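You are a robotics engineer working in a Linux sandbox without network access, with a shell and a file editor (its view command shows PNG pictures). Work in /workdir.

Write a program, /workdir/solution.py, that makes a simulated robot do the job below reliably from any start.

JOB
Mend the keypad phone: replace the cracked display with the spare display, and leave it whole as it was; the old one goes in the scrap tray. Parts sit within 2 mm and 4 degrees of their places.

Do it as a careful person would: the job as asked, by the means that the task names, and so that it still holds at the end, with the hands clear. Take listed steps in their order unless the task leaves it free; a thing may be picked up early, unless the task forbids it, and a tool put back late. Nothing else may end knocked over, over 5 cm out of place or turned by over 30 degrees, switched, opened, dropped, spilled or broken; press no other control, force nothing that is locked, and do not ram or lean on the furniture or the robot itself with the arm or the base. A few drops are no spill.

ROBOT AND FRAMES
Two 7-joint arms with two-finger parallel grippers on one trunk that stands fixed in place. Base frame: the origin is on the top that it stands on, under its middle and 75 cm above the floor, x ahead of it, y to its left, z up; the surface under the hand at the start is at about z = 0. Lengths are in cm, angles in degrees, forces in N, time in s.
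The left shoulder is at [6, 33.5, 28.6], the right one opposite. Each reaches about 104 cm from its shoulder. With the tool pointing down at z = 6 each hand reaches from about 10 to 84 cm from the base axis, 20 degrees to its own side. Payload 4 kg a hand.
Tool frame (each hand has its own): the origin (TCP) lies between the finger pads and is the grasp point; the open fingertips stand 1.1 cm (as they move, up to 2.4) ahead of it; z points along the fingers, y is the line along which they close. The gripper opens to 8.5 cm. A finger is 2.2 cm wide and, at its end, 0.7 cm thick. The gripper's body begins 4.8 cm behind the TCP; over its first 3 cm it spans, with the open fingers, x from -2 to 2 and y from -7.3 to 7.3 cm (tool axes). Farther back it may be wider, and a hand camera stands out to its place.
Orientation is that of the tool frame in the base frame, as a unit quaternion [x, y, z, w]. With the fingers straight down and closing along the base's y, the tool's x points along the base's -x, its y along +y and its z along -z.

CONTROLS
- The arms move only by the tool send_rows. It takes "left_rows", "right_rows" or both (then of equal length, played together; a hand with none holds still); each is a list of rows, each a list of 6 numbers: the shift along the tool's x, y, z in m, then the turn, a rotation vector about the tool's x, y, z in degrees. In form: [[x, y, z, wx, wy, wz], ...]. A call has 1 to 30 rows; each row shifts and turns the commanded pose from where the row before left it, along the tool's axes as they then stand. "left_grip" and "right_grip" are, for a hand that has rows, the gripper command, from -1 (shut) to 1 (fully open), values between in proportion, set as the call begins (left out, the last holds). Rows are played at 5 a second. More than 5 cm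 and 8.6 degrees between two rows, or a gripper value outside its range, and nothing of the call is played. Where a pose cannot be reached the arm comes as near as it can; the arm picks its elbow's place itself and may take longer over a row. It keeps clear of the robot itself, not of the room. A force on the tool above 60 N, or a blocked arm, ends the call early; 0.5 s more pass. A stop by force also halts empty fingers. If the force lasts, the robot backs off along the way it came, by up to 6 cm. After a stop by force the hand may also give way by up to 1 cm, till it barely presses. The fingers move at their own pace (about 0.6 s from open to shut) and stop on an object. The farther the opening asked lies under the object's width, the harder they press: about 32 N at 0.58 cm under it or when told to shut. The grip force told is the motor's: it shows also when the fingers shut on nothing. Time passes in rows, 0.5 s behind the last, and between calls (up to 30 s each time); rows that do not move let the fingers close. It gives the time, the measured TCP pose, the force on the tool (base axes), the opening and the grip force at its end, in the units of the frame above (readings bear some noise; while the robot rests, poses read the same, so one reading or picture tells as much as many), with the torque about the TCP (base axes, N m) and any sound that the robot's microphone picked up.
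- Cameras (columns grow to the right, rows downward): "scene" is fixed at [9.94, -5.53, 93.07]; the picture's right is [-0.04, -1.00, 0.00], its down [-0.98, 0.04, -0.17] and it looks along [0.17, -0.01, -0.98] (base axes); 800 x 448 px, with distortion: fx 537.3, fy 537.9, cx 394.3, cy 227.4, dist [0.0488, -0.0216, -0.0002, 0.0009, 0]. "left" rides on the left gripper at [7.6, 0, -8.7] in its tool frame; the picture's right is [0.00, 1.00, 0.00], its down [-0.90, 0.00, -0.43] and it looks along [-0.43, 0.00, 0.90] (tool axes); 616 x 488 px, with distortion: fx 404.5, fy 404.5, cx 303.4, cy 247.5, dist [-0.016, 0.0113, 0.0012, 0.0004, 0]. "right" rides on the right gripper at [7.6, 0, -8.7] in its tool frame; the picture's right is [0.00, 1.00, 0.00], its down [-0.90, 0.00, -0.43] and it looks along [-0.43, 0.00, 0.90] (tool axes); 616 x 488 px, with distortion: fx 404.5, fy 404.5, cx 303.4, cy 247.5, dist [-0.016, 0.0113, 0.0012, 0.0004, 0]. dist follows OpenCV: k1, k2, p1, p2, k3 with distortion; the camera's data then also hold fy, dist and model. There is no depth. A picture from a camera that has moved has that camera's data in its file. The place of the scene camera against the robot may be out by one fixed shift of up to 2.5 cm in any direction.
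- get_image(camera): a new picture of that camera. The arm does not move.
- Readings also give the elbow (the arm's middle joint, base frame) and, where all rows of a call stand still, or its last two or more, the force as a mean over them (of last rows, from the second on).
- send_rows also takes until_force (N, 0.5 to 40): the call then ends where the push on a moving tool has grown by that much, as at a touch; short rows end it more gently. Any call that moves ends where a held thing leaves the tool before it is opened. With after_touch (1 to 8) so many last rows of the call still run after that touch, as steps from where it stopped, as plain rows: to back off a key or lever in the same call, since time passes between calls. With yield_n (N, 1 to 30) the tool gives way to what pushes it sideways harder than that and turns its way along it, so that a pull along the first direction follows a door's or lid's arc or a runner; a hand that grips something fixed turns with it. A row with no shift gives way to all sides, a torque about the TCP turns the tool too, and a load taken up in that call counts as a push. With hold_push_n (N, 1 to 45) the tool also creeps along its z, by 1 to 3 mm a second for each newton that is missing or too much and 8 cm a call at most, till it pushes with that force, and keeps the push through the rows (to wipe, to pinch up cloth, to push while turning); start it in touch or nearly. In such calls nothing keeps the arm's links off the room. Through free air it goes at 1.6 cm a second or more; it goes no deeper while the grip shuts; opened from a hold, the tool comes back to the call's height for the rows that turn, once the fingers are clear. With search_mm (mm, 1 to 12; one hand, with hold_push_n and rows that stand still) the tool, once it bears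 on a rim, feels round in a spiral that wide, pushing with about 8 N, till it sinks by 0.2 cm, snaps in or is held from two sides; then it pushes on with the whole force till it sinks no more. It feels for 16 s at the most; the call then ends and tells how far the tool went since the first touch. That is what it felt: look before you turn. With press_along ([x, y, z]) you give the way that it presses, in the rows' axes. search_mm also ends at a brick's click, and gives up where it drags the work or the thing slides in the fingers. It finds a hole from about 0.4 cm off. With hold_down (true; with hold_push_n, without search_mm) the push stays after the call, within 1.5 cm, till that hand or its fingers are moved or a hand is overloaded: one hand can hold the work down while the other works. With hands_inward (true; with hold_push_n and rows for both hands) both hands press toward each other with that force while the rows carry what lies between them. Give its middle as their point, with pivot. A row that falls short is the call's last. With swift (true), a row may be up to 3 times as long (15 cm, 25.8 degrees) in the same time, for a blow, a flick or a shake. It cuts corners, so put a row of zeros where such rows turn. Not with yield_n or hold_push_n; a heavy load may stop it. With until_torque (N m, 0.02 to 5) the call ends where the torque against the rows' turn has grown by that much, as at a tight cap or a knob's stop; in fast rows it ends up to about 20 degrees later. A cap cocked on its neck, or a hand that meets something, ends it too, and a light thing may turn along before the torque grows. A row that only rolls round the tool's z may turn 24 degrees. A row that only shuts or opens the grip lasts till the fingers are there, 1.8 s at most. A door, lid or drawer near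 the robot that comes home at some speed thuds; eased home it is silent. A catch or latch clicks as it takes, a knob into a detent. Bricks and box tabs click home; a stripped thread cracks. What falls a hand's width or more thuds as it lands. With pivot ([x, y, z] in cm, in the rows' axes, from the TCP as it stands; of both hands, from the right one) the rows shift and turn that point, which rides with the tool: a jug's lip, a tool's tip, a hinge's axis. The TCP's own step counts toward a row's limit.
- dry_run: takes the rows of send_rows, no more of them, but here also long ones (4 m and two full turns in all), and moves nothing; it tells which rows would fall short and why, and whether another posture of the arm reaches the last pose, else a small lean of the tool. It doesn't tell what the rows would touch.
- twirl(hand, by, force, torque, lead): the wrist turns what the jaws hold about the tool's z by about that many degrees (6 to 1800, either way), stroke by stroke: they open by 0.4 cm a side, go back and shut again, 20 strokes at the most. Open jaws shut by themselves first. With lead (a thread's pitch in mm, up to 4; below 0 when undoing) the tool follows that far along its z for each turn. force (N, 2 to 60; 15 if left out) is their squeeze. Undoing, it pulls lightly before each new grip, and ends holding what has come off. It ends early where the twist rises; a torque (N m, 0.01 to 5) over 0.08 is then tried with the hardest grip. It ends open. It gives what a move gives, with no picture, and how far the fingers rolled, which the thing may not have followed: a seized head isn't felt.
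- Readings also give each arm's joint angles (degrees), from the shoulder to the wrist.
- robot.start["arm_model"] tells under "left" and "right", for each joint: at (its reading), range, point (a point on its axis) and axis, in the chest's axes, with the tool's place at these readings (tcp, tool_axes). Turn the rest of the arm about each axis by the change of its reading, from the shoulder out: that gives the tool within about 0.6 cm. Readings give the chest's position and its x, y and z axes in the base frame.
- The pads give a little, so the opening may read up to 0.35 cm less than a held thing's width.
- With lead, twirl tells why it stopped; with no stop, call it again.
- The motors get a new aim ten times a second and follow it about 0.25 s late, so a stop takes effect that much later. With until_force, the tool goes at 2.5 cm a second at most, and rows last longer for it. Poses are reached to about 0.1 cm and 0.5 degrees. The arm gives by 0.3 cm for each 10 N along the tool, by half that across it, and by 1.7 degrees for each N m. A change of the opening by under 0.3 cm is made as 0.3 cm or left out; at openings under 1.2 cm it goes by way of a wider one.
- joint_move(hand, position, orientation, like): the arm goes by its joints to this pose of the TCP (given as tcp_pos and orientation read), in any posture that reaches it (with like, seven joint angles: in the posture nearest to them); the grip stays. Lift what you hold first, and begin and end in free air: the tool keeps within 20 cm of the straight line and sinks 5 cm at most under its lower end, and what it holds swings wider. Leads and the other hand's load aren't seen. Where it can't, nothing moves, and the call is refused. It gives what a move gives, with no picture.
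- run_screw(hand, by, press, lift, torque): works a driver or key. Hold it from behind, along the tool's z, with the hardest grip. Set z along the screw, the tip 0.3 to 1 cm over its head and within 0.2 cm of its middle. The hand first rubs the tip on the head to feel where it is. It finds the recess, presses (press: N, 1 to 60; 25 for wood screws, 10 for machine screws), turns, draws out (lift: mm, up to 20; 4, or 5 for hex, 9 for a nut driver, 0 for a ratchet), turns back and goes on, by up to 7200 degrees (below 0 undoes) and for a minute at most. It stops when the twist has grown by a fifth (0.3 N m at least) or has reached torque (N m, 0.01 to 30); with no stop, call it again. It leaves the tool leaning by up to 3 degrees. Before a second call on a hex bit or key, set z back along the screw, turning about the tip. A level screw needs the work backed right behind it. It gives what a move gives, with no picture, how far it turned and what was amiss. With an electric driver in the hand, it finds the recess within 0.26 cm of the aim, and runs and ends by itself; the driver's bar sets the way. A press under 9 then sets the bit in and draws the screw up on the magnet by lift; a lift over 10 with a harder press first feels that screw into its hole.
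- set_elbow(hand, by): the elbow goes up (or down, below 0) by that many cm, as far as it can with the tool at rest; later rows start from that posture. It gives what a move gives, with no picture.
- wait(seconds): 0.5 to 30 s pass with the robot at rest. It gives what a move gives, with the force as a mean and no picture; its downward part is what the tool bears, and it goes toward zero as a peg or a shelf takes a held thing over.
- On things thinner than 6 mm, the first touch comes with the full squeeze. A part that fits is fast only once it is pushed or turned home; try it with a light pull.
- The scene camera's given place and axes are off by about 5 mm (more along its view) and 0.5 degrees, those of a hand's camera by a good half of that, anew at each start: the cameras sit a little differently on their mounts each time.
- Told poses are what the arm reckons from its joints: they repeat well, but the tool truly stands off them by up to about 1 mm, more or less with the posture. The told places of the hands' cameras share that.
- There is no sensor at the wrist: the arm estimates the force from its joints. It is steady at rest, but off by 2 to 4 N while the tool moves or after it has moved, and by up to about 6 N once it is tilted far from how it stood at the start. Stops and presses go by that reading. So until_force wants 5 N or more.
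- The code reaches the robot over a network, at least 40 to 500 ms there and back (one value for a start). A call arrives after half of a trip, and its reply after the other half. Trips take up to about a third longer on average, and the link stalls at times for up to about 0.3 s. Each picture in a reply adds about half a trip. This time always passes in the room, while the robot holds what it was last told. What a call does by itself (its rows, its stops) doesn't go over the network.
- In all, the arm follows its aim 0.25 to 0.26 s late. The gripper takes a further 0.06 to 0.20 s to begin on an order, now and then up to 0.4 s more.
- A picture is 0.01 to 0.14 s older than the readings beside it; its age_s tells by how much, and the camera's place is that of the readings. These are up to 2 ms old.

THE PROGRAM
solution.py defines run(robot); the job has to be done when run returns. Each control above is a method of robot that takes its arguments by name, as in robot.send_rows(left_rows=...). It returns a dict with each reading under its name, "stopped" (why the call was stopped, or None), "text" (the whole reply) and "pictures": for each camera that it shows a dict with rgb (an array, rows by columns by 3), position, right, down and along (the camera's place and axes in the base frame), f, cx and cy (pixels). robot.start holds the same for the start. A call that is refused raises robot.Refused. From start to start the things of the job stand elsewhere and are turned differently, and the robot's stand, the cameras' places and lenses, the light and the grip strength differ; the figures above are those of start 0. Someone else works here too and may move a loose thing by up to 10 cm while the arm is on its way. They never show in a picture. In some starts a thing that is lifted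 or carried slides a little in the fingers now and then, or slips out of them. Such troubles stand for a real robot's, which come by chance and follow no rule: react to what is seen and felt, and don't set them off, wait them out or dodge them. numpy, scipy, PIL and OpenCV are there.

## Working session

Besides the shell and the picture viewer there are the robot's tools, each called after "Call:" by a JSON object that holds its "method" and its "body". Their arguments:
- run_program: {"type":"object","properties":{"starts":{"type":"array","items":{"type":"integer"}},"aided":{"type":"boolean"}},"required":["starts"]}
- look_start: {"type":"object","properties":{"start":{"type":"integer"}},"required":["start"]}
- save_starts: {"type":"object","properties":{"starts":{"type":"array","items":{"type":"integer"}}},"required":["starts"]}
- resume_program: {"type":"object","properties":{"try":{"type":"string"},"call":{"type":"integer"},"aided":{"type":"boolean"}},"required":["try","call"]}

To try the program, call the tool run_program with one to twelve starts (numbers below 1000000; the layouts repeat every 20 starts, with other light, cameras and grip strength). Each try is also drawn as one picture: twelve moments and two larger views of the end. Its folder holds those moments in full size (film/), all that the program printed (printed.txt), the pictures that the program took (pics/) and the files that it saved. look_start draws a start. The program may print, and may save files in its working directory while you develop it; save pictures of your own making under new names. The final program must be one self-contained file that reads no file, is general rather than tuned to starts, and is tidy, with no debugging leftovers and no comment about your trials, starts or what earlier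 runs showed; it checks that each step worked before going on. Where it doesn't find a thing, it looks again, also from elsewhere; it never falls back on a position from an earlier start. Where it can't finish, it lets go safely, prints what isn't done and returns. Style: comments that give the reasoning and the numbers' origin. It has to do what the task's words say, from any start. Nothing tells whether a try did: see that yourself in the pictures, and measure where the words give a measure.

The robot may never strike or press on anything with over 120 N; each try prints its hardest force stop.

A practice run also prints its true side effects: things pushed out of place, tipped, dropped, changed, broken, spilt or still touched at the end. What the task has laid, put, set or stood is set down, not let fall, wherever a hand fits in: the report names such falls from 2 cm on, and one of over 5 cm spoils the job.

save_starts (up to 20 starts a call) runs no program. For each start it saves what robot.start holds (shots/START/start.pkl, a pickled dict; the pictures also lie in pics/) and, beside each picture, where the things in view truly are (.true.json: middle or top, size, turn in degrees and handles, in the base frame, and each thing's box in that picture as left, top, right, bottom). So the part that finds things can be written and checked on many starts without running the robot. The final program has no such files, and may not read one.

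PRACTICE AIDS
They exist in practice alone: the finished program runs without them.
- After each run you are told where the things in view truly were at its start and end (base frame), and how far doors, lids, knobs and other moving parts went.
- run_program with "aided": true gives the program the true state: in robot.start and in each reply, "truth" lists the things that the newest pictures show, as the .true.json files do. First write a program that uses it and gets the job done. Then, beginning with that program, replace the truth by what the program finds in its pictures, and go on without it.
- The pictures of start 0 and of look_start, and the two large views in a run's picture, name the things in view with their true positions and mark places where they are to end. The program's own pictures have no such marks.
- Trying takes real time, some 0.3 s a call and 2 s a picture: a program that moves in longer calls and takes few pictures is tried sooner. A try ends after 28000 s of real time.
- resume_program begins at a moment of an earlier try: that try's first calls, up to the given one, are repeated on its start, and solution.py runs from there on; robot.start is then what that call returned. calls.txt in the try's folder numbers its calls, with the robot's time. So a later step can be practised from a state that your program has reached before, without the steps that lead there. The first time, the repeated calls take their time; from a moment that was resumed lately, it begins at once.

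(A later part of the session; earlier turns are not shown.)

```bash
cd /workdir; cat runs/035_start101/log.txt | cut -c1-200 | sed -n '220,275p'; grep -n "area in tray" runs/035_start112/log.txt; cat src/a_head.py src/b_models.py src/c_things.py
```

```text
      mv [-0.015  0.008 -3.851 -0.     0.     0.   ] err [-0.01  -0.    -0.009  0.115  0.    -0.   ] [-0.4  0.1 -0.4] 
      mv [ 0.007 -0.008  0.013  0.08   0.229  0.057] err [-0.054  0.028 -0.01   0.343  0.23   0.057] [-0.3 -0.1 -0.3] 
    #42 c149 BEZEL ['0.96/1.00', '0.96/1.00', '0.96/1.00']
  located bezel [28.743  2.953  0.341 -0.063 -0.409  0.195] TRUE [28.4, 3.0, 0.2] 0 t0
      mv [ -0.011   0.022   0.007  -0.027  -0.135 -89.925] err [-0.007 -0.037 -0.053 -0.161 -0.324  0.113] [ 1.  -0.9 -0.5] 
      mv [ 0.008  0.008  3.431  0.048  0.097 -0.034] err [-0.007  0.043  0.032 -0.161 -0.324  0.113] [-0.2 -0.2  1. ] 
      mv [ 0.004 -0.014  0.81   0.048  0.097 -0.034] err [ 0.013 -0.016  0.012 -0.081 -0.243  0.113] [-0.5 -0.6  0.5] 
  at grip 1 0 0.0 [ 0.013 -0.016  0.012 -0.081 -0.243  0.113] False [-0.5 -0.6  0.5]
  gripped 4.99 20.5 [ 0.2 -0.6  4.6]
      mv [-0.001  0.    -1.     0.    -0.     0.   ] err [-0.021 -0.002  0.018  0.267  0.316  0.079] [ 0.1 -0.3 -1.7] 
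      mv [-0.014 -0.004 -2.529  0.187  0.221  0.055] err [-0.     0.     0.012 -0.162 -0.    -0.   ] [ 0.7  0.3 -1.4] 
    #43 c156 BEZEL ['0.87/0.83', '0.87/0.83', '0.85/0.83']
  hold [ 0.004  0.013  0.029 -0.095 -0.326  0.492] 4.99  TRUE [28.5, 3.0, 3.6] 0 t1
      mv [ 0.022  4.877  0.121 -0.521 -0.337  0.447] err [-0.019  0.024 -0.019 -0.079  0.014 -0.042] [-0.2  0.1 -1.1] 
    #44 c159 BEZEL ['0.83/0.83', '0.83/0.83', '0.82/0.83']
  hold [ 0.005  0.018  0.02  -0.054 -0.246  0.535] 4.99  TRUE [23.6, 3.0, 3.5] 0 t1
      mv [ 0.01  -0.005  0.011  0.104  0.036  0.056] err [-0.033  0.021 -0.004 -0.159 -0.027 -0.086] [ 0.  0. -1.] 
      mv [ 0.013 -0.021  2.801  0.048  0.008  0.026] err [ 0.067  0.08   0.046 -0.16  -0.189 -0.086] [-0.8  0.3  0.9] 
      mv [-0.018 -0.03   1.112  0.048  0.057  0.026] err [-0.004  0.004 -0.66  -0.159 -0.027 -0.086] [-1.7  0.   2. ] STOP
  lowered True [-0.003  0.001 -0.06  -0.159 -0.027 -0.086] [-1.7  0.   2. ]
      mv [-0.006  0.029 -4.155 -0.    -0.    -0.   ] err [ 0.02   0.04  -0.045  0.244  0.405  0.001] [ 1.9  1.1 -2.3] 
      mv [-0.027 -0.005  0.038  0.229 -0.292 89.465] err [ 0.023 -0.02  -0.01   0.229  0.115 -0.018] [-0.5  0.3  0.6] 
    #45 c166 BEZEL ['0.96/1.00', '0.96/1.00', '0.96/1.00']
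  located bezel [23.855  2.947  0.337 -0.301 -0.436 -0.425] TRUE [23.6, 2.9, 0.2] 0 t0
>> fit the bezel: the bezel needs a new grip [#45 c166]
STEP fit the bezel [call 166 t 217.7]
      mv [ 0.001 -0.007  0.003 -0.069 -0.034  0.642] err [ 0.025 -0.037 -0.02   0.229 -0.001  0.033] [-0.7  0.3  0.8] 
    #46 c168 BEZEL ['0.98/1.00', '0.98/1.00', '0.98/1.00']
  located bezel [23.85   2.939  0.342 -0.285 -0.728 -0.317] TRUE [23.6, 2.9, 0.2] 0 t0
      mv [-0.003  0.006  3.292 -0.069  0.    -0.116] err [ 0.01   0.011  0.014  0.115 -0.     0.139] [-1.1  0.4  2.1] 
      mv [-0.003 -0.003  0.816 -0.034  0.    -0.042] err [-0.01  -0.048 -0.256  0.229 -0.001  0.139] [-1.1  0.2  2.7] STOP
  at grip 0 0 0.0 [-0.01  -0.048 -0.256  0.229 -0.001  0.139] True [-1.1  0.2  2.7]
>> fit the bezel: a finger landed on something beside the bezel [#46 c170]
STEP fit the spare display [call 170 t 223.1]
      mv [-0.    -0.016 -3.986 -0.     0.     0.   ] err [ 0.03   0.02  -0.044  0.115 -0.    -0.   ] [ 1.1 -0.2 -1.1] 
      mv [-7.778 -7.871  0.061 -0.264  0.001 -0.029] err [ 0.035  0.007  0.044 -0.457  0.231  0.029] [-1.2  1.4  0.8] 
    #47 c173 DISPLAY ['0.97/1.00', '0.97/1.00', '0.97/1.00']
  located spare display [31.533 -5.003  2.322  0.269  0.344 -0.285] TRUE [31.5, -5.0, 2.2] -1 t0
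    #47 c173 PHONE ['0.96/1.00', '0.96/1.00', '0.96/1.00']
  on phone [-0.003 -0.01  -0.015  0.214  0.261 -0.389] phone [28.855 -4.998  1.922  0.055  0.083  0.104]
  CHECK spare display 0.025 [-0.002  0.006 -0.014 -0.006]
STEP fit the bezel [call 173 t 225.1]
      mv [ 7.765  7.914  0.024  0.137 -0.069 -0.119] err [ 0.029 -0.099 -0.014 -0.23  -0.229  0.025] [-0.9 -0.6  0.5] 
    #48 c175 BEZEL ['0.93/1.00', '0.93/1.00', '0.93/1.00']
  located bezel [23.869  2.943  0.325 -0.316 -0.412 -0.311] TRUE [23.6, 2.9, 0.2] 0 t0
      mv [ -0.028   0.034   0.123   0.      0.108 -90.014] err [ 0.073 -0.032  0.077 -0.    -0.162 -0.15 ] [-0.3  0.6  0.3] 
      mv [-0.019  0.009  3.408  0.     0.049  0.045] err [ 0.044  0.049  0.035 -0.082 -0.243  0.012] [-0.9  0.8  1.8] 
      mv [-0.012 -0.015  0.809  0.025  0.073 -0.004] err [ 0.083 -0.012  0.045 -0.    -0.162  0.093] [-0.4  1.   1.5] 
  at grip 1 0 0.0 [ 0.083 -0.012  0.045 -0.    -0.162  0.093] False [-0.4  1.   1.5]
  gripped 4.99 20.3 [-0.2  0.9  5.9]
      mv [-0.001  0.    -1.    -0.     0.    -0.   ] err [-0.022  0.002 -0.008 -0.162  0.049 -0.016] [-0.2  3.8  0.4] 
      mv [-0.017  0.004 -2.547 -0.113  0.034 -0.011] err [-0.    -0.04  -0.079 -0.     0.     0.   ] [ 0.3 -0.2 -1.3] 
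    #49 c182 BEZEL ['0.90/0.83', '0.53/0.82', '0.37/0.85']
  hold [ 0.003  0.117  0.063 -0.623 -1.347  0.549] 4.99  TRUE [23.6, 3.0, 3.8] 0 t2
      mv [ 0.007 -9.992  0.069 -1.187 -0.619  0.12 ] err [ 0.027  0.003  0.017  0.214  0.136 -0.039] [ 0.3 -0.1 -0.7] 
    #50 c185 BEZEL ['0.85/0.83', '0.85/0.83', '0.40/0.82']
113:  area in tray 0.0
140:  area in tray 16.240000000000002
"""Mend the keypad phone: swap its cracked display for the spare one.

The phone is a stack: display, bezel (snaps on; its tongue lies under the
keypad), keypad, cover (snaps on).  The parts come off from the top and wait on
the parts mat, the cracked display goes into the scrap tray, and the stack is
built up again on the spare.

The seats leave only about 0.6 mm of play, far less than the cameras' errors.  So
every part has a drawn model that is fitted to the hand camera's picture, and a
part is steered onto its seat by where it and the phone lie in the same picture.

Lengths are in cm, angles in degrees, forces in N; a pose is a 4 x 4 matrix.
"""
import cv2
import numpy as np
from scipy.spatial.transform import Rotation


# ------------------------------------------------------------------ poses

def shift(x=0.0, y=0.0, z=0.0):
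    pose = np.eye(4)
    pose[:3, 3] = x, y, z
    return pose


def turn(x=0.0, y=0.0, z=0.0):
    """A turn about the origin, given as a rotation vector."""
    pose = np.eye(4)
    pose[:3, :3] = Rotation.from_rotvec([x, y, z], degrees=True).as_matrix()
    return pose


def inverse(pose):
    return np.linalg.inv(pose)


def carry(pose, points):
    return np.asarray(points, float) @ pose[:3, :3].T + pose[:3, 3]


def angles(pose):
    return Rotation.from_matrix(pose[:3, :3]).as_rotvec(degrees=True)


def yaw_of(pose):
    return np.degrees(np.arctan2(-pose[0, 1], pose[1, 1]))


def tilt_of(pose):
    return np.degrees(np.arccos(np.clip(abs(pose[2, 2]), 0, 1)))


def levelled(pose):
    return shift(*pose[:3, 3]) @ turn(z=yaw_of(pose))


def outline(pose, half_x, half_y):
    """A rectangle round a pose, as seen from above."""
    corners = [(half_x, half_y, 0), (half_x, -half_y, 0), (-half_x, -half_y, 0), (-half_x, half_y, 0)]
    return carry(pose, corners)[:, :2].astype(np.float32)


def overlap(outline_a, outline_b):
    return cv2.intersectConvexConvex(outline_a, outline_b)[0] > 0


def ramp(value, low, high):
    return np.clip((value - low) / (high - low), 0, 1)


# ------------------------------------------------------------------ what things look like

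HUES = {"red": 2, "orange": 26, "yellow": 46, "green": 143}
COLOURS = list(HUES) + ["light", "dark", "any"]


def colour_shares(rgb):
    """How well each pixel fits each of COLOURS, from 0 to 1; the bare table is rgb (1, 1, 1)."""
    hsv = cv2.cvtColor(np.maximum(rgb, 1e-3).astype(np.float32), cv2.COLOR_RGB2HSV)
    hue, saturation, value = np.moveaxis(hsv, -1, 0)
    vivid = ramp(saturation, 0.25, 0.45) * ramp(value, 0.12, 0.25)
    shares = [vivid * np.exp(-(((hue - own + 180) % 360 - 180) / (40 if name == "green" else 14)) ** 2)
              for name, own in HUES.items()]
    bright = ramp(value, 0.35, 0.6)
    return np.stack(shares + [(1 - vivid) * bright, (1 - vivid) * (1 - bright), np.ones_like(hue)])


class Model:
    """A thing's looks in its own frame (x along it, z = 0 on its top): edges, spots and patches of colour."""

    def __init__(self, length, width, height, slack=1.5):
        self.length, self.width, self.height = length, width, height
        self.slack = slack                  # px by which a true edge may miss the drawn one
        self.edges = np.zeros((0, 12))      # place, along, outward, wall's depth, inner and outer colour
        self.spots = np.zeros((0, 6))       # place, half length and width of its window, colour channel
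        self.patches = np.zeros((0, 4))     # place, colour
        self.solids = [(-length / 2, length / 2, -width / 2, width / 2)]    # what hides the things under it

    def edge(self, start, end, outward, inner, outer="any", wall=0.0):
        """A straight edge.  Where the wall under it faces the camera, the wall's foot is the outline."""
        start, end = np.array(start, float), np.array(end, float)
        length = np.linalg.norm(end - start)
        count = int(np.clip(length / 0.2, 2, 24))
        rows = [[*(start + (end - start) * (i + 0.5) / count), *((end - start) / length), *outward,
                 wall, COLOURS.index(inner), COLOURS.index(outer)] for i in range(count)]
        self.edges = np.vstack([self.edges, rows])

    def box(self, near, far, half, z, inner, outer="any", wall=0.0, corner=0.2, hole=False, sides="nfrl"):
        """The near, far, right and left edge of a rectangle or a hole, without its corners."""
        out = -1 if hole else 1
        for side, x, way in (("n", near, -out), ("f", far, out)):
            if side in sides:
                self.edge((x, corner - half, z), (x, half - corner, z), (way, 0, 0), inner, outer, wall)
        for side, y, way in (("r", -half, -out), ("l", half, out)):
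            if side in sides:
                self.edge((near + corner, y, z), (far - corner, y, z), (0, way, 0), inner, outer, wall)

    def spot(self, place, half_length, half_width, channel):
        self.spots = np.vstack([self.spots, [*place, half_length, half_width, channel]])

    def patch(self, xs, ys, colour, z=0.0):
        self.patches = np.vstack([self.patches, [[x, y, z, COLOURS.index(colour)] for x in xs for y in ys]])

    def add(self, other, pose):
        """Take in another model, shifted or stretched into this one's frame."""
        for kind in ("edges", "spots", "patches"):
            rows = getattr(other, kind).copy()
            rows[:, :3] = carry(pose, rows[:, :3])
            setattr(self, kind, np.vstack([getattr(self, kind), rows]))
        return self

    def outline(self, pose, margin=0.0):
        return outline(pose, self.length / 2 + margin, self.width / 2 + margin)

    def corners(self):
        return block((-self.length / 2, self.length / 2), (-self.width / 2, self.width / 2), (-self.height, 0))


def block(xs, ys, zs):
    return np.array([[x, y, z] for x in xs for y in ys for z in zs], float)


# The figures below were measured on hand camera pictures of each part from several sides.  A
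# part's x points from the keypad end of the phone (near) to its display end (far).

def draw_cover():
    cover = Model(11.6, 5.0, 0.8, slack=2)
    cover.box(-5.80, 5.80, 2.484, -0.07, "red", wall=0.8, corner=0.8)
    cover.box(-4.948, -0.327, 1.939, 0.0, "red", hole=True)             # window for the keys
    cover.box(0.791, 4.808, 1.959, 0.0, "red", wall=0.17, hole=True)    # window with the glass
    cover.patch((-5.35, 0.0, 0.5, 5.1), (-1.5, -0.9, 0.9, 1.5), "red")
    cover.patch((-4, -2, 2, 4), (-2.2, 2.2), "red")
    cover.solids = [(-5.8, -4.9, -2.5, 2.5), (-0.3, 0.8, -2.5, 2.5), (4.8, 5.8, -2.5, 2.5),
                    (-5.8, 5.8, -2.5, -2.0), (-5.8, 5.8, 2.0, 2.5)]
    return cover


def draw_keypad():
    keypad = Model(5.3, 4.2, 0.72)
    signs = [[(-1.848, -1.275), (-1.847, 0.009), (-1.744, 1.292)],      # centroid of each key's white sign
             [(-0.917, -1.278), (-0.922, 0.008), (-0.869, 1.286)],
             [(0.001, -1.269), (0.012, 0.005), (-0.005, 1.274)],
             [(0.928, -1.291), (0.922, 0.001), (0.901, 1.290)],
             [(1.884, -1.270), (1.860, 0.025), (1.882, 1.285)]]
    for row in range(-2, 3):
        for column in range(-1, 2):
            x, y = 0.9 * row, 1.3 * column
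            colour = ("red", "dark", "green")[column + 1] if row == 2 else "dark"
            keypad.spot((*signs[row + 2][column + 1], 0.0), 0.33, 0.42, 2)
            keypad.patch([x], [y - 0.42, y + 0.42], colour)
            if abs(row) == 2:
                end = 2.267 * row / 2
                keypad.edge((end, y - 0.42, -0.06), (end, y + 0.42, -0.06), (row / 2, 0, 0), colour, "light", 0.21)
            if column:
                side = 1.875 * column
                keypad.edge((x - 0.22, side, -0.06), (x + 0.22, side, -0.06), (0, column, 0), colour, "light", 0.21)
    for colour, y in (("red", -1.3), ("green", 1.3)):                   # these tell which way round it lies
        keypad.patch((1.6, 2.1), (y - 0.42, y + 0.42), colour)
    keypad.patch((-2.47, 2.55), (-1.6, -0.8, 0, 0.8, 1.6), "light", z=-0.38)        # its white base
    keypad.patch((-1.35, -0.45, 0.45, 1.35), (-2.02, 2.02), "light", z=-0.38)
    return keypad


def draw_squeezed_keypad(squeeze, endwise):
    """A grip of 23 N makes the rubber 3.5 % narrower, one of 39 N 4.9 %; each % looks like 1 mm more distance."""
    stretch = np.ones(4)
    stretch[0 if endwise else 1] = 0.984 - 0.00085 * squeeze
    return Model(KEYPAD.length, KEYPAD.width, KEYPAD.height).add(KEYPAD, np.diag(stretch))


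def draw_bezel():
    bezel = Model(5.05, 4.3, 0.44)
    bezel.box(-2.524, 2.524, 2.173, 0.0, "light", sides="frl")          # its bright walls mirror what is near
    bezel.box(-1.742, 1.984, 1.589, 0.0, "light", hole=True)
    bezel.edge((-3.03, -0.95, -0.4), (-3.03, 0.95, -0.4), (-1, 0, 0), "light")      # the tongue
    bezel.patch((-2.8, -2.3, -1.95, 2.25), (-0.8, 0, 0.8), "light")
    bezel.patch((-1.5, 0, 1.5), (-1.88, 1.88), "light")
    bezel.solids = [(-3.05, 2.55, -2.2, 2.2)]
    return bezel


def draw_display():
    """Its outline is left out: in the phone the seat's white rim runs right beside it."""
    display = Model(4.4, 3.6, 0.39)
    display.box(-1.784, 2.080, 1.638, 0.0, "dark", "light")             # the screen
    display.box(-2.137, -1.889, 0.9, 0.0, "orange", "light", corner=0.1, sides="nf")    # the tab
    display.patch((-1.2, 0, 1.5), (-1.1, 0.3, 1.1), "dark")
    display.patch([-2.01], (-0.6, -0.3, 0, 0.3, 0.6), "orange")
    display.patch([-2.0], (-1.5, -1.2, 1.2, 1.5), "light")
    return display


def draw_display_back():
    back = Model(4.4, 3.6, 0.39)
    back.box(-2.2, 2.2, 1.8, 0.0, "light")
    back.patch((-1.5, 0, 1.5), (-1.2, 0, 1.2), "light")
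    return back


def draw_board(pads):
    """The phone's green board; its frame is the phone's.  Without pads: only what shows beside a keypad."""
    board = Model(11.9, 5.0, 0.95)
    board.box(-5.591, 5.591, 2.25, -0.107, "green", "dark", corner=0.4, sides="n")
    board.box(-5.346, 5.346, 2.2, 0.066, "light", "green", wall=0.066, corner=0.3, sides="n")
    if pads:
        board.box(-5.263, -0.4, 2.129, 0.066, "light", "green", wall=0.066, corner=0.3, hole=True, sides="nrl")
        for x in -2.822 + 0.9 * np.arange(-2, 3):
            for y in (-1.3, 0, 1.3):
                board.spot((x, y, 0.0), 0.42, 0.42, 0)
                board.patch([x], [y], "yellow")
            board.patch([x], (-0.65, 0.65), "green")
    return board


def draw_mat():
    mat = Model(20.0, 18.0, 0.3, slack=3)
    mat.box(-10, 10, 9, 0.0, "orange", wall=0.2, corner=1.0)
    for x in RIBS:                                                      # these tell which way round it lies
        mat.box(x - 0.4, x + 0.4, 8, RIB_HEIGHT, "orange", "orange", corner=0.5, sides="nf")
    mat.patch((-9, -2, 9), (-8, -4, 0, 4, 8), "orange")
    return mat


def draw_tray():
    tray = Model(11.0, 10.0, 2.2, slack=5)
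    tray.box(-5.5, 5.5, 5.0, 0.0, "yellow", wall=2.1, corner=1.0)
    tray.patch((-3.5, 0, 3.5), (-3, 0, 3), "yellow", z=-1.8)
    return tray


def draw_fingers():
    """The outline of the fully open pads in the tool frame: 2.2 wide, tips 1.1 ahead of the TCP."""
    fingers = Model(2.2, 8.5, 3.73)
    for side in (-1, 1):
        y = 4.25 * side
        fingers.edge((0.6, y, 1.1), (-0.6, y, 1.1), (0, 0, 1), "dark")
        fingers.edge((-1.1, y, 0.5), (-1.1, y, -2.5), (-1, 0, 0), "dark")
        fingers.edge((0.951, y + 0.05 * side, 0.951), (0.951, y + 0.66 * side, 0.951), (1, 0, 1), "dark")
        fingers.edge((-1.1, y + 0.03 * side, -2.632), (-1.1, y + 0.3 * side, -2.632), (-1, 0, -1), "dark")
    return fingers


RIBS, RIB_HEIGHT = (0.5, 3.2, 5.9), 0.75
COVER, KEYPAD, BEZEL, DISPLAY = draw_cover(), draw_keypad(), draw_bezel(), draw_display()
DISPLAY_BACK, MAT, TRAY, FINGERS = draw_display_back(), draw_mat(), draw_tray(), draw_fingers()
PLATE = Model(16.4, 8.4, 1.0)       # of the fixture that holds the phone; only its size is needed
```

```bash
cd /workdir; cat src/d_view.py src/e_hand.py
```

```text
# ------------------------------------------------------------------ finding things in a picture

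class View:
    """One picture with its camera's pose, and which of its pixels are not hidden."""

    def __init__(self, picture, camera=None):
        if camera is None:
            camera = shift(*picture["position"])
            axes = np.column_stack([picture["right"], picture["down"], picture["along"]])
            camera[:3, :3] = Rotation.from_matrix(axes).as_matrix()
        self.picture, self.camera = picture, camera
        rgb = cv2.GaussianBlur(picture["rgb"].astype(np.float32), (0, 0), 0.6)
        # The grey table gives the camera's brightness and colour cast.
        value = rgb.max(axis=2)
        grey = (rgb.min(axis=2) > 0.72 * value) & (value > 0.5 * np.percentile(value, 95))
        self.rgb = rgb / np.median(rgb[grey], axis=0)
        self.free = np.ones(value.shape, np.float32)

    def project(self, points):
        local = carry(inverse(self.camera), points)
        depth = np.maximum(local[..., 2], 0.5)
        x, y = np.clip(local[..., 0] / depth, -2, 2), np.clip(local[..., 1] / depth, -2, 2)
        k1, k2, p1, p2, k3 = self.picture["dist"]
        r2 = np.minimum(x * x + y * y, 1.2)
        scale = 1 + r2 * (k1 + r2 * (k2 + r2 * k3))
        x, y = (x * scale + 2 * p1 * x * y + p2 * (r2 + 2 * x * x),
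                y * scale + 2 * p2 * x * y + p1 * (r2 + 2 * y * y))
        return np.stack([self.picture["f"] * x + self.picture["cx"],
                         self.picture["fy"] * y + self.picture["cy"]], axis=-1)

    def hide(self, points):
        """Leave out the pixels behind a convex body, from now on."""
        cv2.fillConvexPoly(self.free, cv2.convexHull(self.project(points).round().astype(np.int32)), 0)

    def sample(self, pixels):
        """The colours at a 2-d array of pixels, and which of them can be seen."""
        pixels = pixels.astype(np.float32)
        return (cv2.remap(self.rgb, pixels, None, cv2.INTER_CUBIC, borderMode=cv2.BORDER_REPLICATE),
                cv2.remap(self.free, pixels, None, cv2.INTER_NEAREST) > 0.5)

    def plan(self, frame, half_x, half_y, cell):
        """The plane z = 0 of a frame as seen from straight above; rows follow x, columns y."""
        xs, ys = (cell * np.arange(-round(half / cell), round(half / cell) + 1) for half in (half_x, half_y))
        grid = np.stack([*np.meshgrid(xs, ys, indexing="ij"), np.zeros((len(xs), len(ys)))], axis=-1)
        return self.sample(self.project(carry(frame, grid)))


def match_edges(view, model, pose, reach):
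    """For each edge point in sight: its place, the way across it in the picture, where along
    that way the picture has such an edge (within reach, px), and how clear that edge is."""
    edges = model.edges
    eye = carry(inverse(pose), view.camera[:3, 3])
    places = edges[:, :3].copy()
    places[:, 2] -= edges[:, 9] * (np.sum((eye - places) * edges[:, 6:9], axis=1) > 0)
    pixels = view.project(carry(pose, places))
    along = view.project(carry(pose, places + 0.05 * edges[:, 3:6])) - pixels
    along /= np.linalg.norm(along, axis=1, keepdims=True) + 1e-9
    across = along[:, ::-1] * [1, -1]
    outward = view.project(carry(pose, places + 0.05 * edges[:, 6:9])) - pixels
    across *= np.sign(np.sum(across * outward, axis=1, keepdims=True))

    steps = np.arange(-reach - 2.5, reach + 2.6, 0.5)
    line = pixels[:, None] + steps[:, None] * across[:, None]
    rgb, seen = view.sample(line)
    rgb = (rgb + sum(view.sample(line + 1.5 * way * along[:, None])[0] for way in (-1, 1))) / 3
    shares, rows = colour_shares(rgb), np.arange(len(edges))
    inner, outer = shares[edges[:, 10].astype(int), rows], shares[edges[:, 11].astype(int), rows]
    outer = np.where(edges[:, 11:] == COLOURS.index("any"), 1 - 0.6 * inner, outer)
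    # An edge is a peak of the colour's slope, with the right colours 2 px to either side.
    slope = np.linalg.norm(rgb[:, 5:-3] - rgb[:, 3:-5], axis=2)
    contrast = slope / (rgb[:, 4:-4].mean(axis=2) + 0.2)
    clear = contrast / (contrast + 0.08) * (0.15 + 0.85 * inner[:, :-8]) * (0.15 + 0.85 * outer[:, 8:])
    before, here, after = slope[:, :-2], slope[:, 1:-1], slope[:, 2:]
    peak = (here > before) & (here >= after) & seen[:, 1:-9] & seen[:, 9:-1]
    clear = clear[:, 1:-1] * peak
    best = np.argmax(clear * np.exp(-0.5 * (steps[5:-5] / max(reach, 1)) ** 2), axis=1)
    before, here, after = before[rows, best], here[rows, best], after[rows, best]
    offset = steps[5:-5][best] + 0.25 * np.clip((after - before) / (2 * here - before - after + 1e-9), -1, 1)
    middle = len(steps) // 2
    shown = seen[:, middle - 4] & seen[:, middle + 4]
    return (places[shown], across[shown], (np.sum(pixels * across, axis=1) + offset)[shown],
            clear[rows, best][shown])


def match_spots(view, model, pose):
    """Matches like those of edges: each bright spot's centroid gives one across and one along the picture."""
    spots = model.spots
    steps = np.linspace(-1, 1, 21)
    grid = np.stack([*np.meshgrid(steps, steps), np.zeros((21, 21))], axis=-1).reshape(-1, 3)
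    window = spots[:, None, :3] + grid * np.c_[spots[:, 3:5], np.zeros(len(spots))][:, None]
    rgb, seen = view.sample(view.project(carry(pose, window)))
    value = rgb[np.arange(len(spots)), :, spots[:, 5].astype(int)]
    low, high = np.percentile(value, [15, 98], axis=1, keepdims=True)
    weight = ramp((value - low) / (high - low + 1e-6), 0.25, 0.75)
    centroids = np.sum(weight[..., None] * window, axis=1) / (weight.sum(axis=1, keepdims=True) + 1e-9)
    clear = ramp((high / (low + 0.05))[:, 0], 1.2, 1.7)
    shown = seen.all(axis=1)
    return (np.repeat(spots[shown, :3], 2, axis=0), np.tile(np.eye(2), (shown.sum(), 1)),
            view.project(carry(pose, centroids[shown])).ravel(), np.repeat(clear[shown], 2))


class Fit:
    """A model's pose in a picture, with the shares of it that are in sight and that match."""

    NUDGES = [move(*(0.01 * axis)) for move in (shift, turn) for axis in np.eye(3)]
    SPOT_WORTH = 3.0    # a spot averages over about as many pixels as three edge points

    def __init__(self, view, model, guess, spread, reaches=(9, 6, 4, 3, 2)):
        """spread: how far the pose may be from the guess, along and about its own axes."""
        self.pose, self.sight, self.match = guess, 0.0, 0.0
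        for reach in reaches:
            places, ways, found, clear = match_edges(view, model, self.pose, reach)
            worth = np.ones(len(found))
            if len(model.spots):
                spots = match_spots(view, model, self.pose)
                places, ways, found, clear = map(np.concatenate, zip((places, ways, found, clear), spots))
                worth = np.append(worth, np.full(len(spots[2]), self.SPOT_WORTH))
            if len(found) < 12:
                return

            def misses(pose):
                return np.sum(view.project(carry(pose, places)) * ways, axis=1) - found

            # Least squares that trust a match the less the farther it misses.
            for slack in (reach / 1.5, reach / 3, reach / 4):
                miss = misses(self.pose)
                slopes = np.column_stack([(misses(self.pose @ nudge) - miss) / 0.01 for nudge in self.NUDGES])
                weight = worth * clear / (1 + (miss / slack) ** 2) ** 2
                strayed = inverse(guess) @ self.pose
                strayed, hold = np.append(strayed[:3, 3], angles(strayed)), 1 / np.square(spread)
                step = -np.linalg.solve(slopes.T @ (slopes * weight[:, None]) + np.diag(hold),
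                                        slopes.T @ (weight * miss) + hold * strayed)
                self.pose = self.pose @ shift(*step[:3]) @ turn(*step[3:])
        self.sight = worth.sum() / (len(model.edges) + 2 * self.SPOT_WORTH * len(model.spots))
        # Lengthwise edges also match a pose that is off lengthwise, so the worse direction counts.
        hit = worth * ramp(clear, 0.03, 0.15) * ramp(abs(misses(self.pose)), model.slack, model.slack / 2)
        ends = view.project(carry(self.pose, [[0, 0, 0], [1, 0, 0]]))
        lengthwise = abs(ways @ (ends[1] - ends[0])) > 0.7 * np.linalg.norm(ends[1] - ends[0])
        self.match = min(hit[group].sum() / (worth[group].sum() + 1) for group in (lengthwise, ~lengthwise))
        if len(model.patches):
            rgb, seen = view.sample(view.project(carry(self.pose, model.patches[:, :3]))[None])
            shares = colour_shares(rgb)[model.patches[:, 3].astype(int), 0, np.arange(len(model.patches))]
            self.match *= ramp((shares[seen[0]].sum() + 0.5) / (seen.sum() + 1), 0.1, 0.5)


def scan(view, model, guess, radius, swing, count):
    """The likeliest poses in the plane of a guess, within a radius and a swing in yaw of it."""
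    size = np.hypot(model.length, model.width) / 2
    cell = max(0.1, radius / 150, size / 60)
    margin, span = int(1.3 * size / cell) + 3, int(radius / cell)
    half = (margin + span) * cell
    rgb, seen = view.plan(guess, half, half, cell / 2)
    rgb, seen = cv2.GaussianBlur(rgb, (0, 0), 0.9)[::2, ::2], seen[::2, ::2]
    shares = colour_shares(rgb)
    slope_x, slope_y = np.gradient(rgb, axis=(0, 1)) / (rgb.mean(axis=2, keepdims=True) + 0.2)
    layers = {}

    def layer(inner, outer=None, way=None):
        """How well each cell shows a colour, or an edge that faces one of 16 ways.  Hidden cells count a little."""
        if (inner, outer, way) not in layers:
            score = shares[inner]
            if way is not None:
                x, y = np.cos(way * np.pi / 8), np.sin(way * np.pi / 8)
                contrast = np.maximum(np.linalg.norm(x * slope_x + y * slope_y, axis=2)
                                      - 0.7 * np.linalg.norm(y * slope_x - x * slope_y, axis=2), 0)
                beyond = 1 - 0.6 * score if COLOURS[outer] == "any" else shares[outer]
                aside = np.round([1.3 * x, 1.3 * y]).astype(int)
                score = (contrast / (contrast + 0.05) * (0.15 + 0.85 * np.roll(score, aside, (0, 1)))
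                         * (0.15 + 0.85 * np.roll(beyond, -aside, (0, 1))))
                score = cv2.blur(cv2.dilate(score.astype(np.float32), np.ones((3, 3))), (3, 3))
            layers[inner, outer, way] = np.where(seen, score, 0.25).astype(np.float32)
        return layers[inner, outer, way]

    edges, patches = model.edges[::1 + len(model.edges) // 70], model.patches
    eye = carry(inverse(guess), view.camera[:3, 3])
    stride = np.degrees(2 * cell / size)
    best, best_yaw = np.zeros((2, 2 * span + 1, 2 * span + 1), np.float32)
    for yaw in stride * np.arange(-int(swing / stride), int(swing / stride) + 1):
        places = carry(turn(z=yaw), np.vstack([edges[:, :3], patches[:, :3]]))
        places += (eye - places) * (places[:, 2:] / (places[:, 2:] - eye[2]))    # as seen on the plane
        cells = np.clip(np.round(places[:, :2] / cell).astype(int) + margin, 0, 2 * margin)
        ways = np.round((np.arctan2(edges[:, 7], edges[:, 6]) + np.radians(yaw)) * 8 / np.pi).astype(int) % 16
        keys = [*zip(*edges[:, 10:].astype(int).T, ways), *zip(patches[:, 3].astype(int))]
        total = np.zeros_like(best)
        for (row, column), key in zip(cells, keys):
            total += layer(*key)[row:row + len(best), column:column + len(best)]
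        best_yaw[total > best] = yaw
        best = np.maximum(best, total)
    poses = []
    while len(poses) < count and best.max() > 0:
        row, column = np.unravel_index(best.argmax(), best.shape)
        poses.append(guess @ shift((row - span) * cell, (column - span) * cell) @ turn(z=best_yaw[row, column]))
        cv2.circle(best, (int(column), int(row)), int(0.3 * size / cell), 0, -1)
    return poses


GOOD_MATCH = 0.62   # a right pose matches 0.75 to 1, a wrong one about 0.5 or less,
SURE_MATCH = 0.74   # but the best of a whole table's wrong ones nearly 0.7
LEVEL = (1, 1, 0.3, 0.5, 0.5, 10)       # spreads for a thing that lies flat at about the guessed height
LOOSE = (1, 1, 1, 15, 15, 10)           # and for one that may lie anyhow


def find(view, model, guess, radius, swing, spread=LOOSE, sight=0.45, rises=(0,), accept=None, least=GOOD_MATCH):
    """The model's pose near a guess (or that much higher), or None."""
    def fitted(seeds, **options):
        fits = [Fit(view, model, seed, spread, **options) for seed in seeds]
        return [fit for fit in fits if fit.sight > sight and (accept is None or accept(view, fit.pose))]

    def rank(fit):
        return fit.match + 0.2 * fit.sight

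    count = 1 if radius < 1 else 3
    seeds = [scan(view, model, shift(z=rise) @ guess, radius, swing, count) for rise in rises]
    fits = fitted(sum(seeds, []))
    if radius < 3:      # where the guess is good, a short reach keeps the fit off the neighbours' edges
        fits += fitted([guess, seeds[0][0]], reaches=(3, 2, 2))
    fits.sort(key=rank, reverse=True)
    if spread is LOOSE and not (fits and fits[0].match > 0.75):
        # A thing that leans, or lies higher or lower than guessed, looks stretched in the guess's plane.
        planes = []
        for centre in [fit.pose for fit in fits[:1] if fit.match > 0.25] + [poses[0] for poses in seeds]:
            sightline = view.camera[:3, 3] - centre[:3, 3]
            planes += [centre @ turn(*lean) for lean in ((0, 15), (0, -15), (15, 0), (-15, 0))]
            planes += [shift(*(sightline * step)) @ centre for step in (-0.06, 0.06)]
        fits += fitted(scan(view, model, plane, 0.9, 10, 1)[0] for plane in planes)
    fits.sort(key=rank, reverse=True)
    note("    find", [f"{f.match:.2f}/{f.sight:.2f}" for f in fits[:3]], view=view, model=model, fits=fits)  #D
    return fits[0].pose if fits and fits[0].match > least else None


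def crack_share(view, pose):
    """The share of a display's screen that thin bright lines cover."""
    rgb, seen = view.plan(pose @ shift(0.15), 1.6, 1.3, 0.04)
    lines = cv2.morphologyEx(rgb.max(axis=2), cv2.MORPH_TOPHAT, np.ones((9, 9)))
    return np.sum((lines > 0.12) & seen) / (seen.sum() + 1)


def area_in_tray(view, tray):
    """How many square cm of the tray's floor are seen not to be yellow; a display has 16, either side up."""
    rgb, seen = view.plan(tray @ shift(z=-1.4), 5.0, 4.5, 0.1)
    hue, saturation, _ = np.moveaxis(cv2.cvtColor(np.maximum(rgb, 1e-3), cv2.COLOR_RGB2HSV), -1, 0)
    return 0.01 * np.sum(seen & ((saturation < 0.4) | (abs(hue - HUES["yellow"]) > 30)))


def is_bare(view, pose, half_x, half_y):
    """Whether a rectangle is in sight and of one even colour; soft shadows don't count."""
    rgb, seen = view.plan(pose, half_x, half_y, 0.1)
    rgb = np.log(cv2.GaussianBlur(rgb, (0, 0), 1.5).clip(0) + 0.1)
    return seen.all() and np.linalg.norm(np.gradient(rgb, axis=(0, 1)), axis=0).max() < 0.04


def is_display_back(view, pose):
    """A display's back is plain, and about as bright as the table, which no screen is."""
    return is_bare(view, pose, 1.8, 1.4) and view.plan(pose, 1.8, 1.4, 0.1)[0].mean() > 0.8


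# ------------------------------------------------------------------ the hand

class Trouble(Exception):
    """A step went wrong; another attempt may put it right."""


DOWN = turn(y=180)      # fingers straight down, closing along y, the camera on the robot's side
OPEN = 8.5
TOUCH = 6.0             # the arm's force reading is off by up to 4 N while it moves


def tip_reach(width):
    """How far the fingertips stand ahead of the TCP at an opening (measured by touching the table)."""
    return np.interp(width, [0, 2, 3.6, 4.2, 5, 6, 7, OPEN], [2.44, 2.44, 2.32, 2.25, 2.11, 1.92, 1.66, 1.1])


def apart(a, b):
    """The distance and the angle between two poses."""
    between = inverse(a) @ b
    return np.linalg.norm(between[:3, 3]), np.linalg.norm(angles(between))


class Hand:
    def __init__(self, robot, side, sounds):
        self.robot, self.side = robot, side
        self.sounds = sounds    # what the microphone picks up during its moves goes onto this list
        self.outward = 1 if side == "left" else -1
        self.shoulder = np.array([6.0, 33.5 * self.outward])
        self.load = None        # the part that it holds
        self.grip = None        # the way it took that part
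        self.hold = None        # and the part's pose in the tool frame
        self.read(robot.start)
        self.aim = self.tool    # the commanded pose, from which the next rows go on
        self.mount = inverse(self.tool) @ View(robot.start["pictures"][side]).camera
        self.calibrated = False
        self.depth_fix = 0.0    # its grips go that much deeper: the camera's height may still be 1 mm off

    def read(self, reply):
        self.tool = shift(*reply[self.side + "_tcp_pos"])
        self.tool[:3, :3] = Rotation.from_quat(reply[self.side + "_orientation"]).as_matrix()
        self.width = reply[self.side + "_grip_width"]
        self.squeeze = reply[self.side + "_finger_force"]
        self.force = np.array(reply[self.side + "_ft_force"])
        self.sounds += [line for line in reply["text"].splitlines() if line.startswith("heard")]
        self.stopped = reply["stopped"] or ""
        if self.stopped:
            self.aim = self.tool
        if self.load and not self.grips():
            part, self.load = self.load, None
            part.pose, part.sure = self.tool @ self.hold, False
            raise Trouble(f"the {part.name} slipped out of the fingers")

    def grips(self):
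        """Empty fingers close on to the opening asked, and stop pressing."""
        return self.squeeze > 5 and self.width > self.grip.width - 0.4

    def send(self, rows, **options):
        try:
            self.read(self.robot.send_rows(**{self.side + "_rows": rows}, **options))
        except self.robot.Refused as refusal:
            raise Trouble(f"a move was refused: {refusal}")

    def rows(self, target, step):
        """A straight way to a target; a row may go 5 cm and 8.6 degrees."""
        way = inverse(self.aim) @ target
        distance, angle = apart(self.aim, target)
        count = max(1, int(np.ceil(distance / step)), int(np.ceil(angle / 8)))
        spin = angles(way) / count
        return [[*map(float, carry(turn(*(-i * spin)), way[:3, 3]) / count / 100), *map(float, spin)]
                for i in range(count)]

    def move(self, target, step=4.0, touch=None, width=None):
        """One go toward a target; with touch, it ends at that much added force.  Tells if it was stopped."""
        options = {} if touch is None else {"until_force": touch}
        if width is not None:
            options[self.side + "_grip"] = 2 * width / OPEN - 1
        dbg = show(inverse(self.aim) @ target)  #D
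        rows, self.aim = self.rows(target, step), target
        for first in range(0, len(rows), 30):
            self.send(rows[first:first + 30], **options)
            note("      mv", dbg, "err", show(inverse(target) @ self.tool), self.force, "STOP" * bool(self.stopped))  #D
            if self.stopped:
                note("    stopped:", self.stopped[-70:], self.tool[:3, 3], self.force) if "as much" not in self.stopped else 0  #D
                return True
        # The arm ends up to 0.6 mm and 0.25 degrees off its aim, differently each time; correcting
        # all of that would only make it hunt.  Where it ends far off, the aim has been set back to it.
        distance, angle = apart(target, self.tool)
        way, share = inverse(target) @ self.tool, 1.0 if distance > 0.2 or angle > 1 else 0.3
        self.aim = target @ shift(*(share * way[:3, 3])) @ turn(*(share * angles(way)))
        return False

    def go(self, target, step=4.0, within=0.3, width=None):
        """Move through free air and make sure of arriving."""
        for _ in range(4):
            stopped = self.move(target, step, width=width)
            distance, angle = apart(self.tool, target)
            if distance < within and angle < 2:
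                return
            if stopped and "left the tool" not in self.stopped:
                break
        if distance > 0.4 or angle > 2:
            raise Trouble(f"the hand ended {distance:.1f} cm and {angle:.0f} degrees short of its aim")

    def set_width(self, width):
        self.send([[0.0] * 6], **{self.side + "_grip": 2 * width / OPEN - 1})

    def out_of_ring(self, pose, nearest, farthest):
        """The level way by which a pose lies outside a ring round the shoulder."""
        way = pose[:2, 3] - self.shoulder
        return way * (1 - np.clip(np.linalg.norm(way), nearest, farthest) / np.linalg.norm(way))

    def in_ring(self, pose):
        """Upright and near the table, the hand gets to within 23 to 69.5 of its shoulder; 1 is kept in hand."""
        return not self.out_of_ring(pose, 24, 68.5).any()

    def reaches(self, target):
        try:
            return "every row" in self.robot.dry_run(**{self.side + "_rows": self.rows(target, 4.0)[:30]})["text"]
        except self.robot.Refused:
            return False

    def lifted(self, pose, floor, width=OPEN):
        """A tool pose, raised as far as needed for the fingertips and the load to be above a floor."""
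        width = min(width, self.width)
        points = block((-1.1, 1.1), (-width / 2 - 0.7, width / 2 + 0.7), [tip_reach(width)])
        if self.load:
            points = np.vstack([points, carry(self.hold, self.load.model.corners())])
        return shift(z=max(0.0, floor - carry(pose, points)[:, 2].min())) @ pose

    def rise(self, floor, width=OPEN, step=4.0):
        above = self.lifted(self.tool, floor, width)
        if apart(self.tool, above)[0] > 0.15:
            self.go(above, step)

    def travel(self, target, floor, width=None):
        """Up, then across to a target (or to above it), keeping over a floor; the opening changes on the way."""
        narrowest = OPEN if width is None else width
        self.rise(floor, narrowest)
        self.go(self.lifted(target, floor, narrowest), width=width)

    def enter(self):
        """To a place high over the work, from where the way to either is clear of the own shoulder."""
        self.go(shift(30, 10 * self.outward, 28) @ DOWN, within=1)

    def park(self):
        """The arms don't avoid each other, so the idle one waits far out on its own side."""
        self.go(shift(28, 52 * self.outward, 38) @ turn(z=40 * self.outward) @ DOWN, within=1)

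    def look(self):
        picture = self.robot.get_image(camera=self.side)["pictures"][self.side]
        view = View(picture, self.tool @ self.mount)
        tip, half = tip_reach(self.width), self.width / 2
        for side in (-1, 1):        # the pads, and the links behind them
            view.hide(carry(self.tool, block((-1.13, 1.13), side * (half + np.array([0, 0.8])), (tip, tip - 3.8))))
            view.hide(carry(self.tool, np.vstack([
                block((-0.8, 0.8), side * (half + np.array([0.3, 1.6])), [tip - 1]),
                block((-1.7, 1.1), side * (half + np.array([0.3, 3.2])), [tip - 6])])))
        note(view=view, hand=self)  #D
        return view

    def seen_mount(self, view):
        """The camera sits up to 9 mm off its told place.  A picture of the open fingers tells where."""
        view = View(view.picture, view.camera)
        fit = Fit(view, FINGERS, self.tool, (0.5, 0.5, 0.5, 0.6, 0.3, 0.6), (36, 24, 16, 10, 6, 4, 3, 2))
        note("  calibrate", show(inverse(self.tool) @ fit.pose), round(fit.match, 2))  #D
        return inverse(fit.pose) @ view.camera if fit.match > 0.4 else None
```

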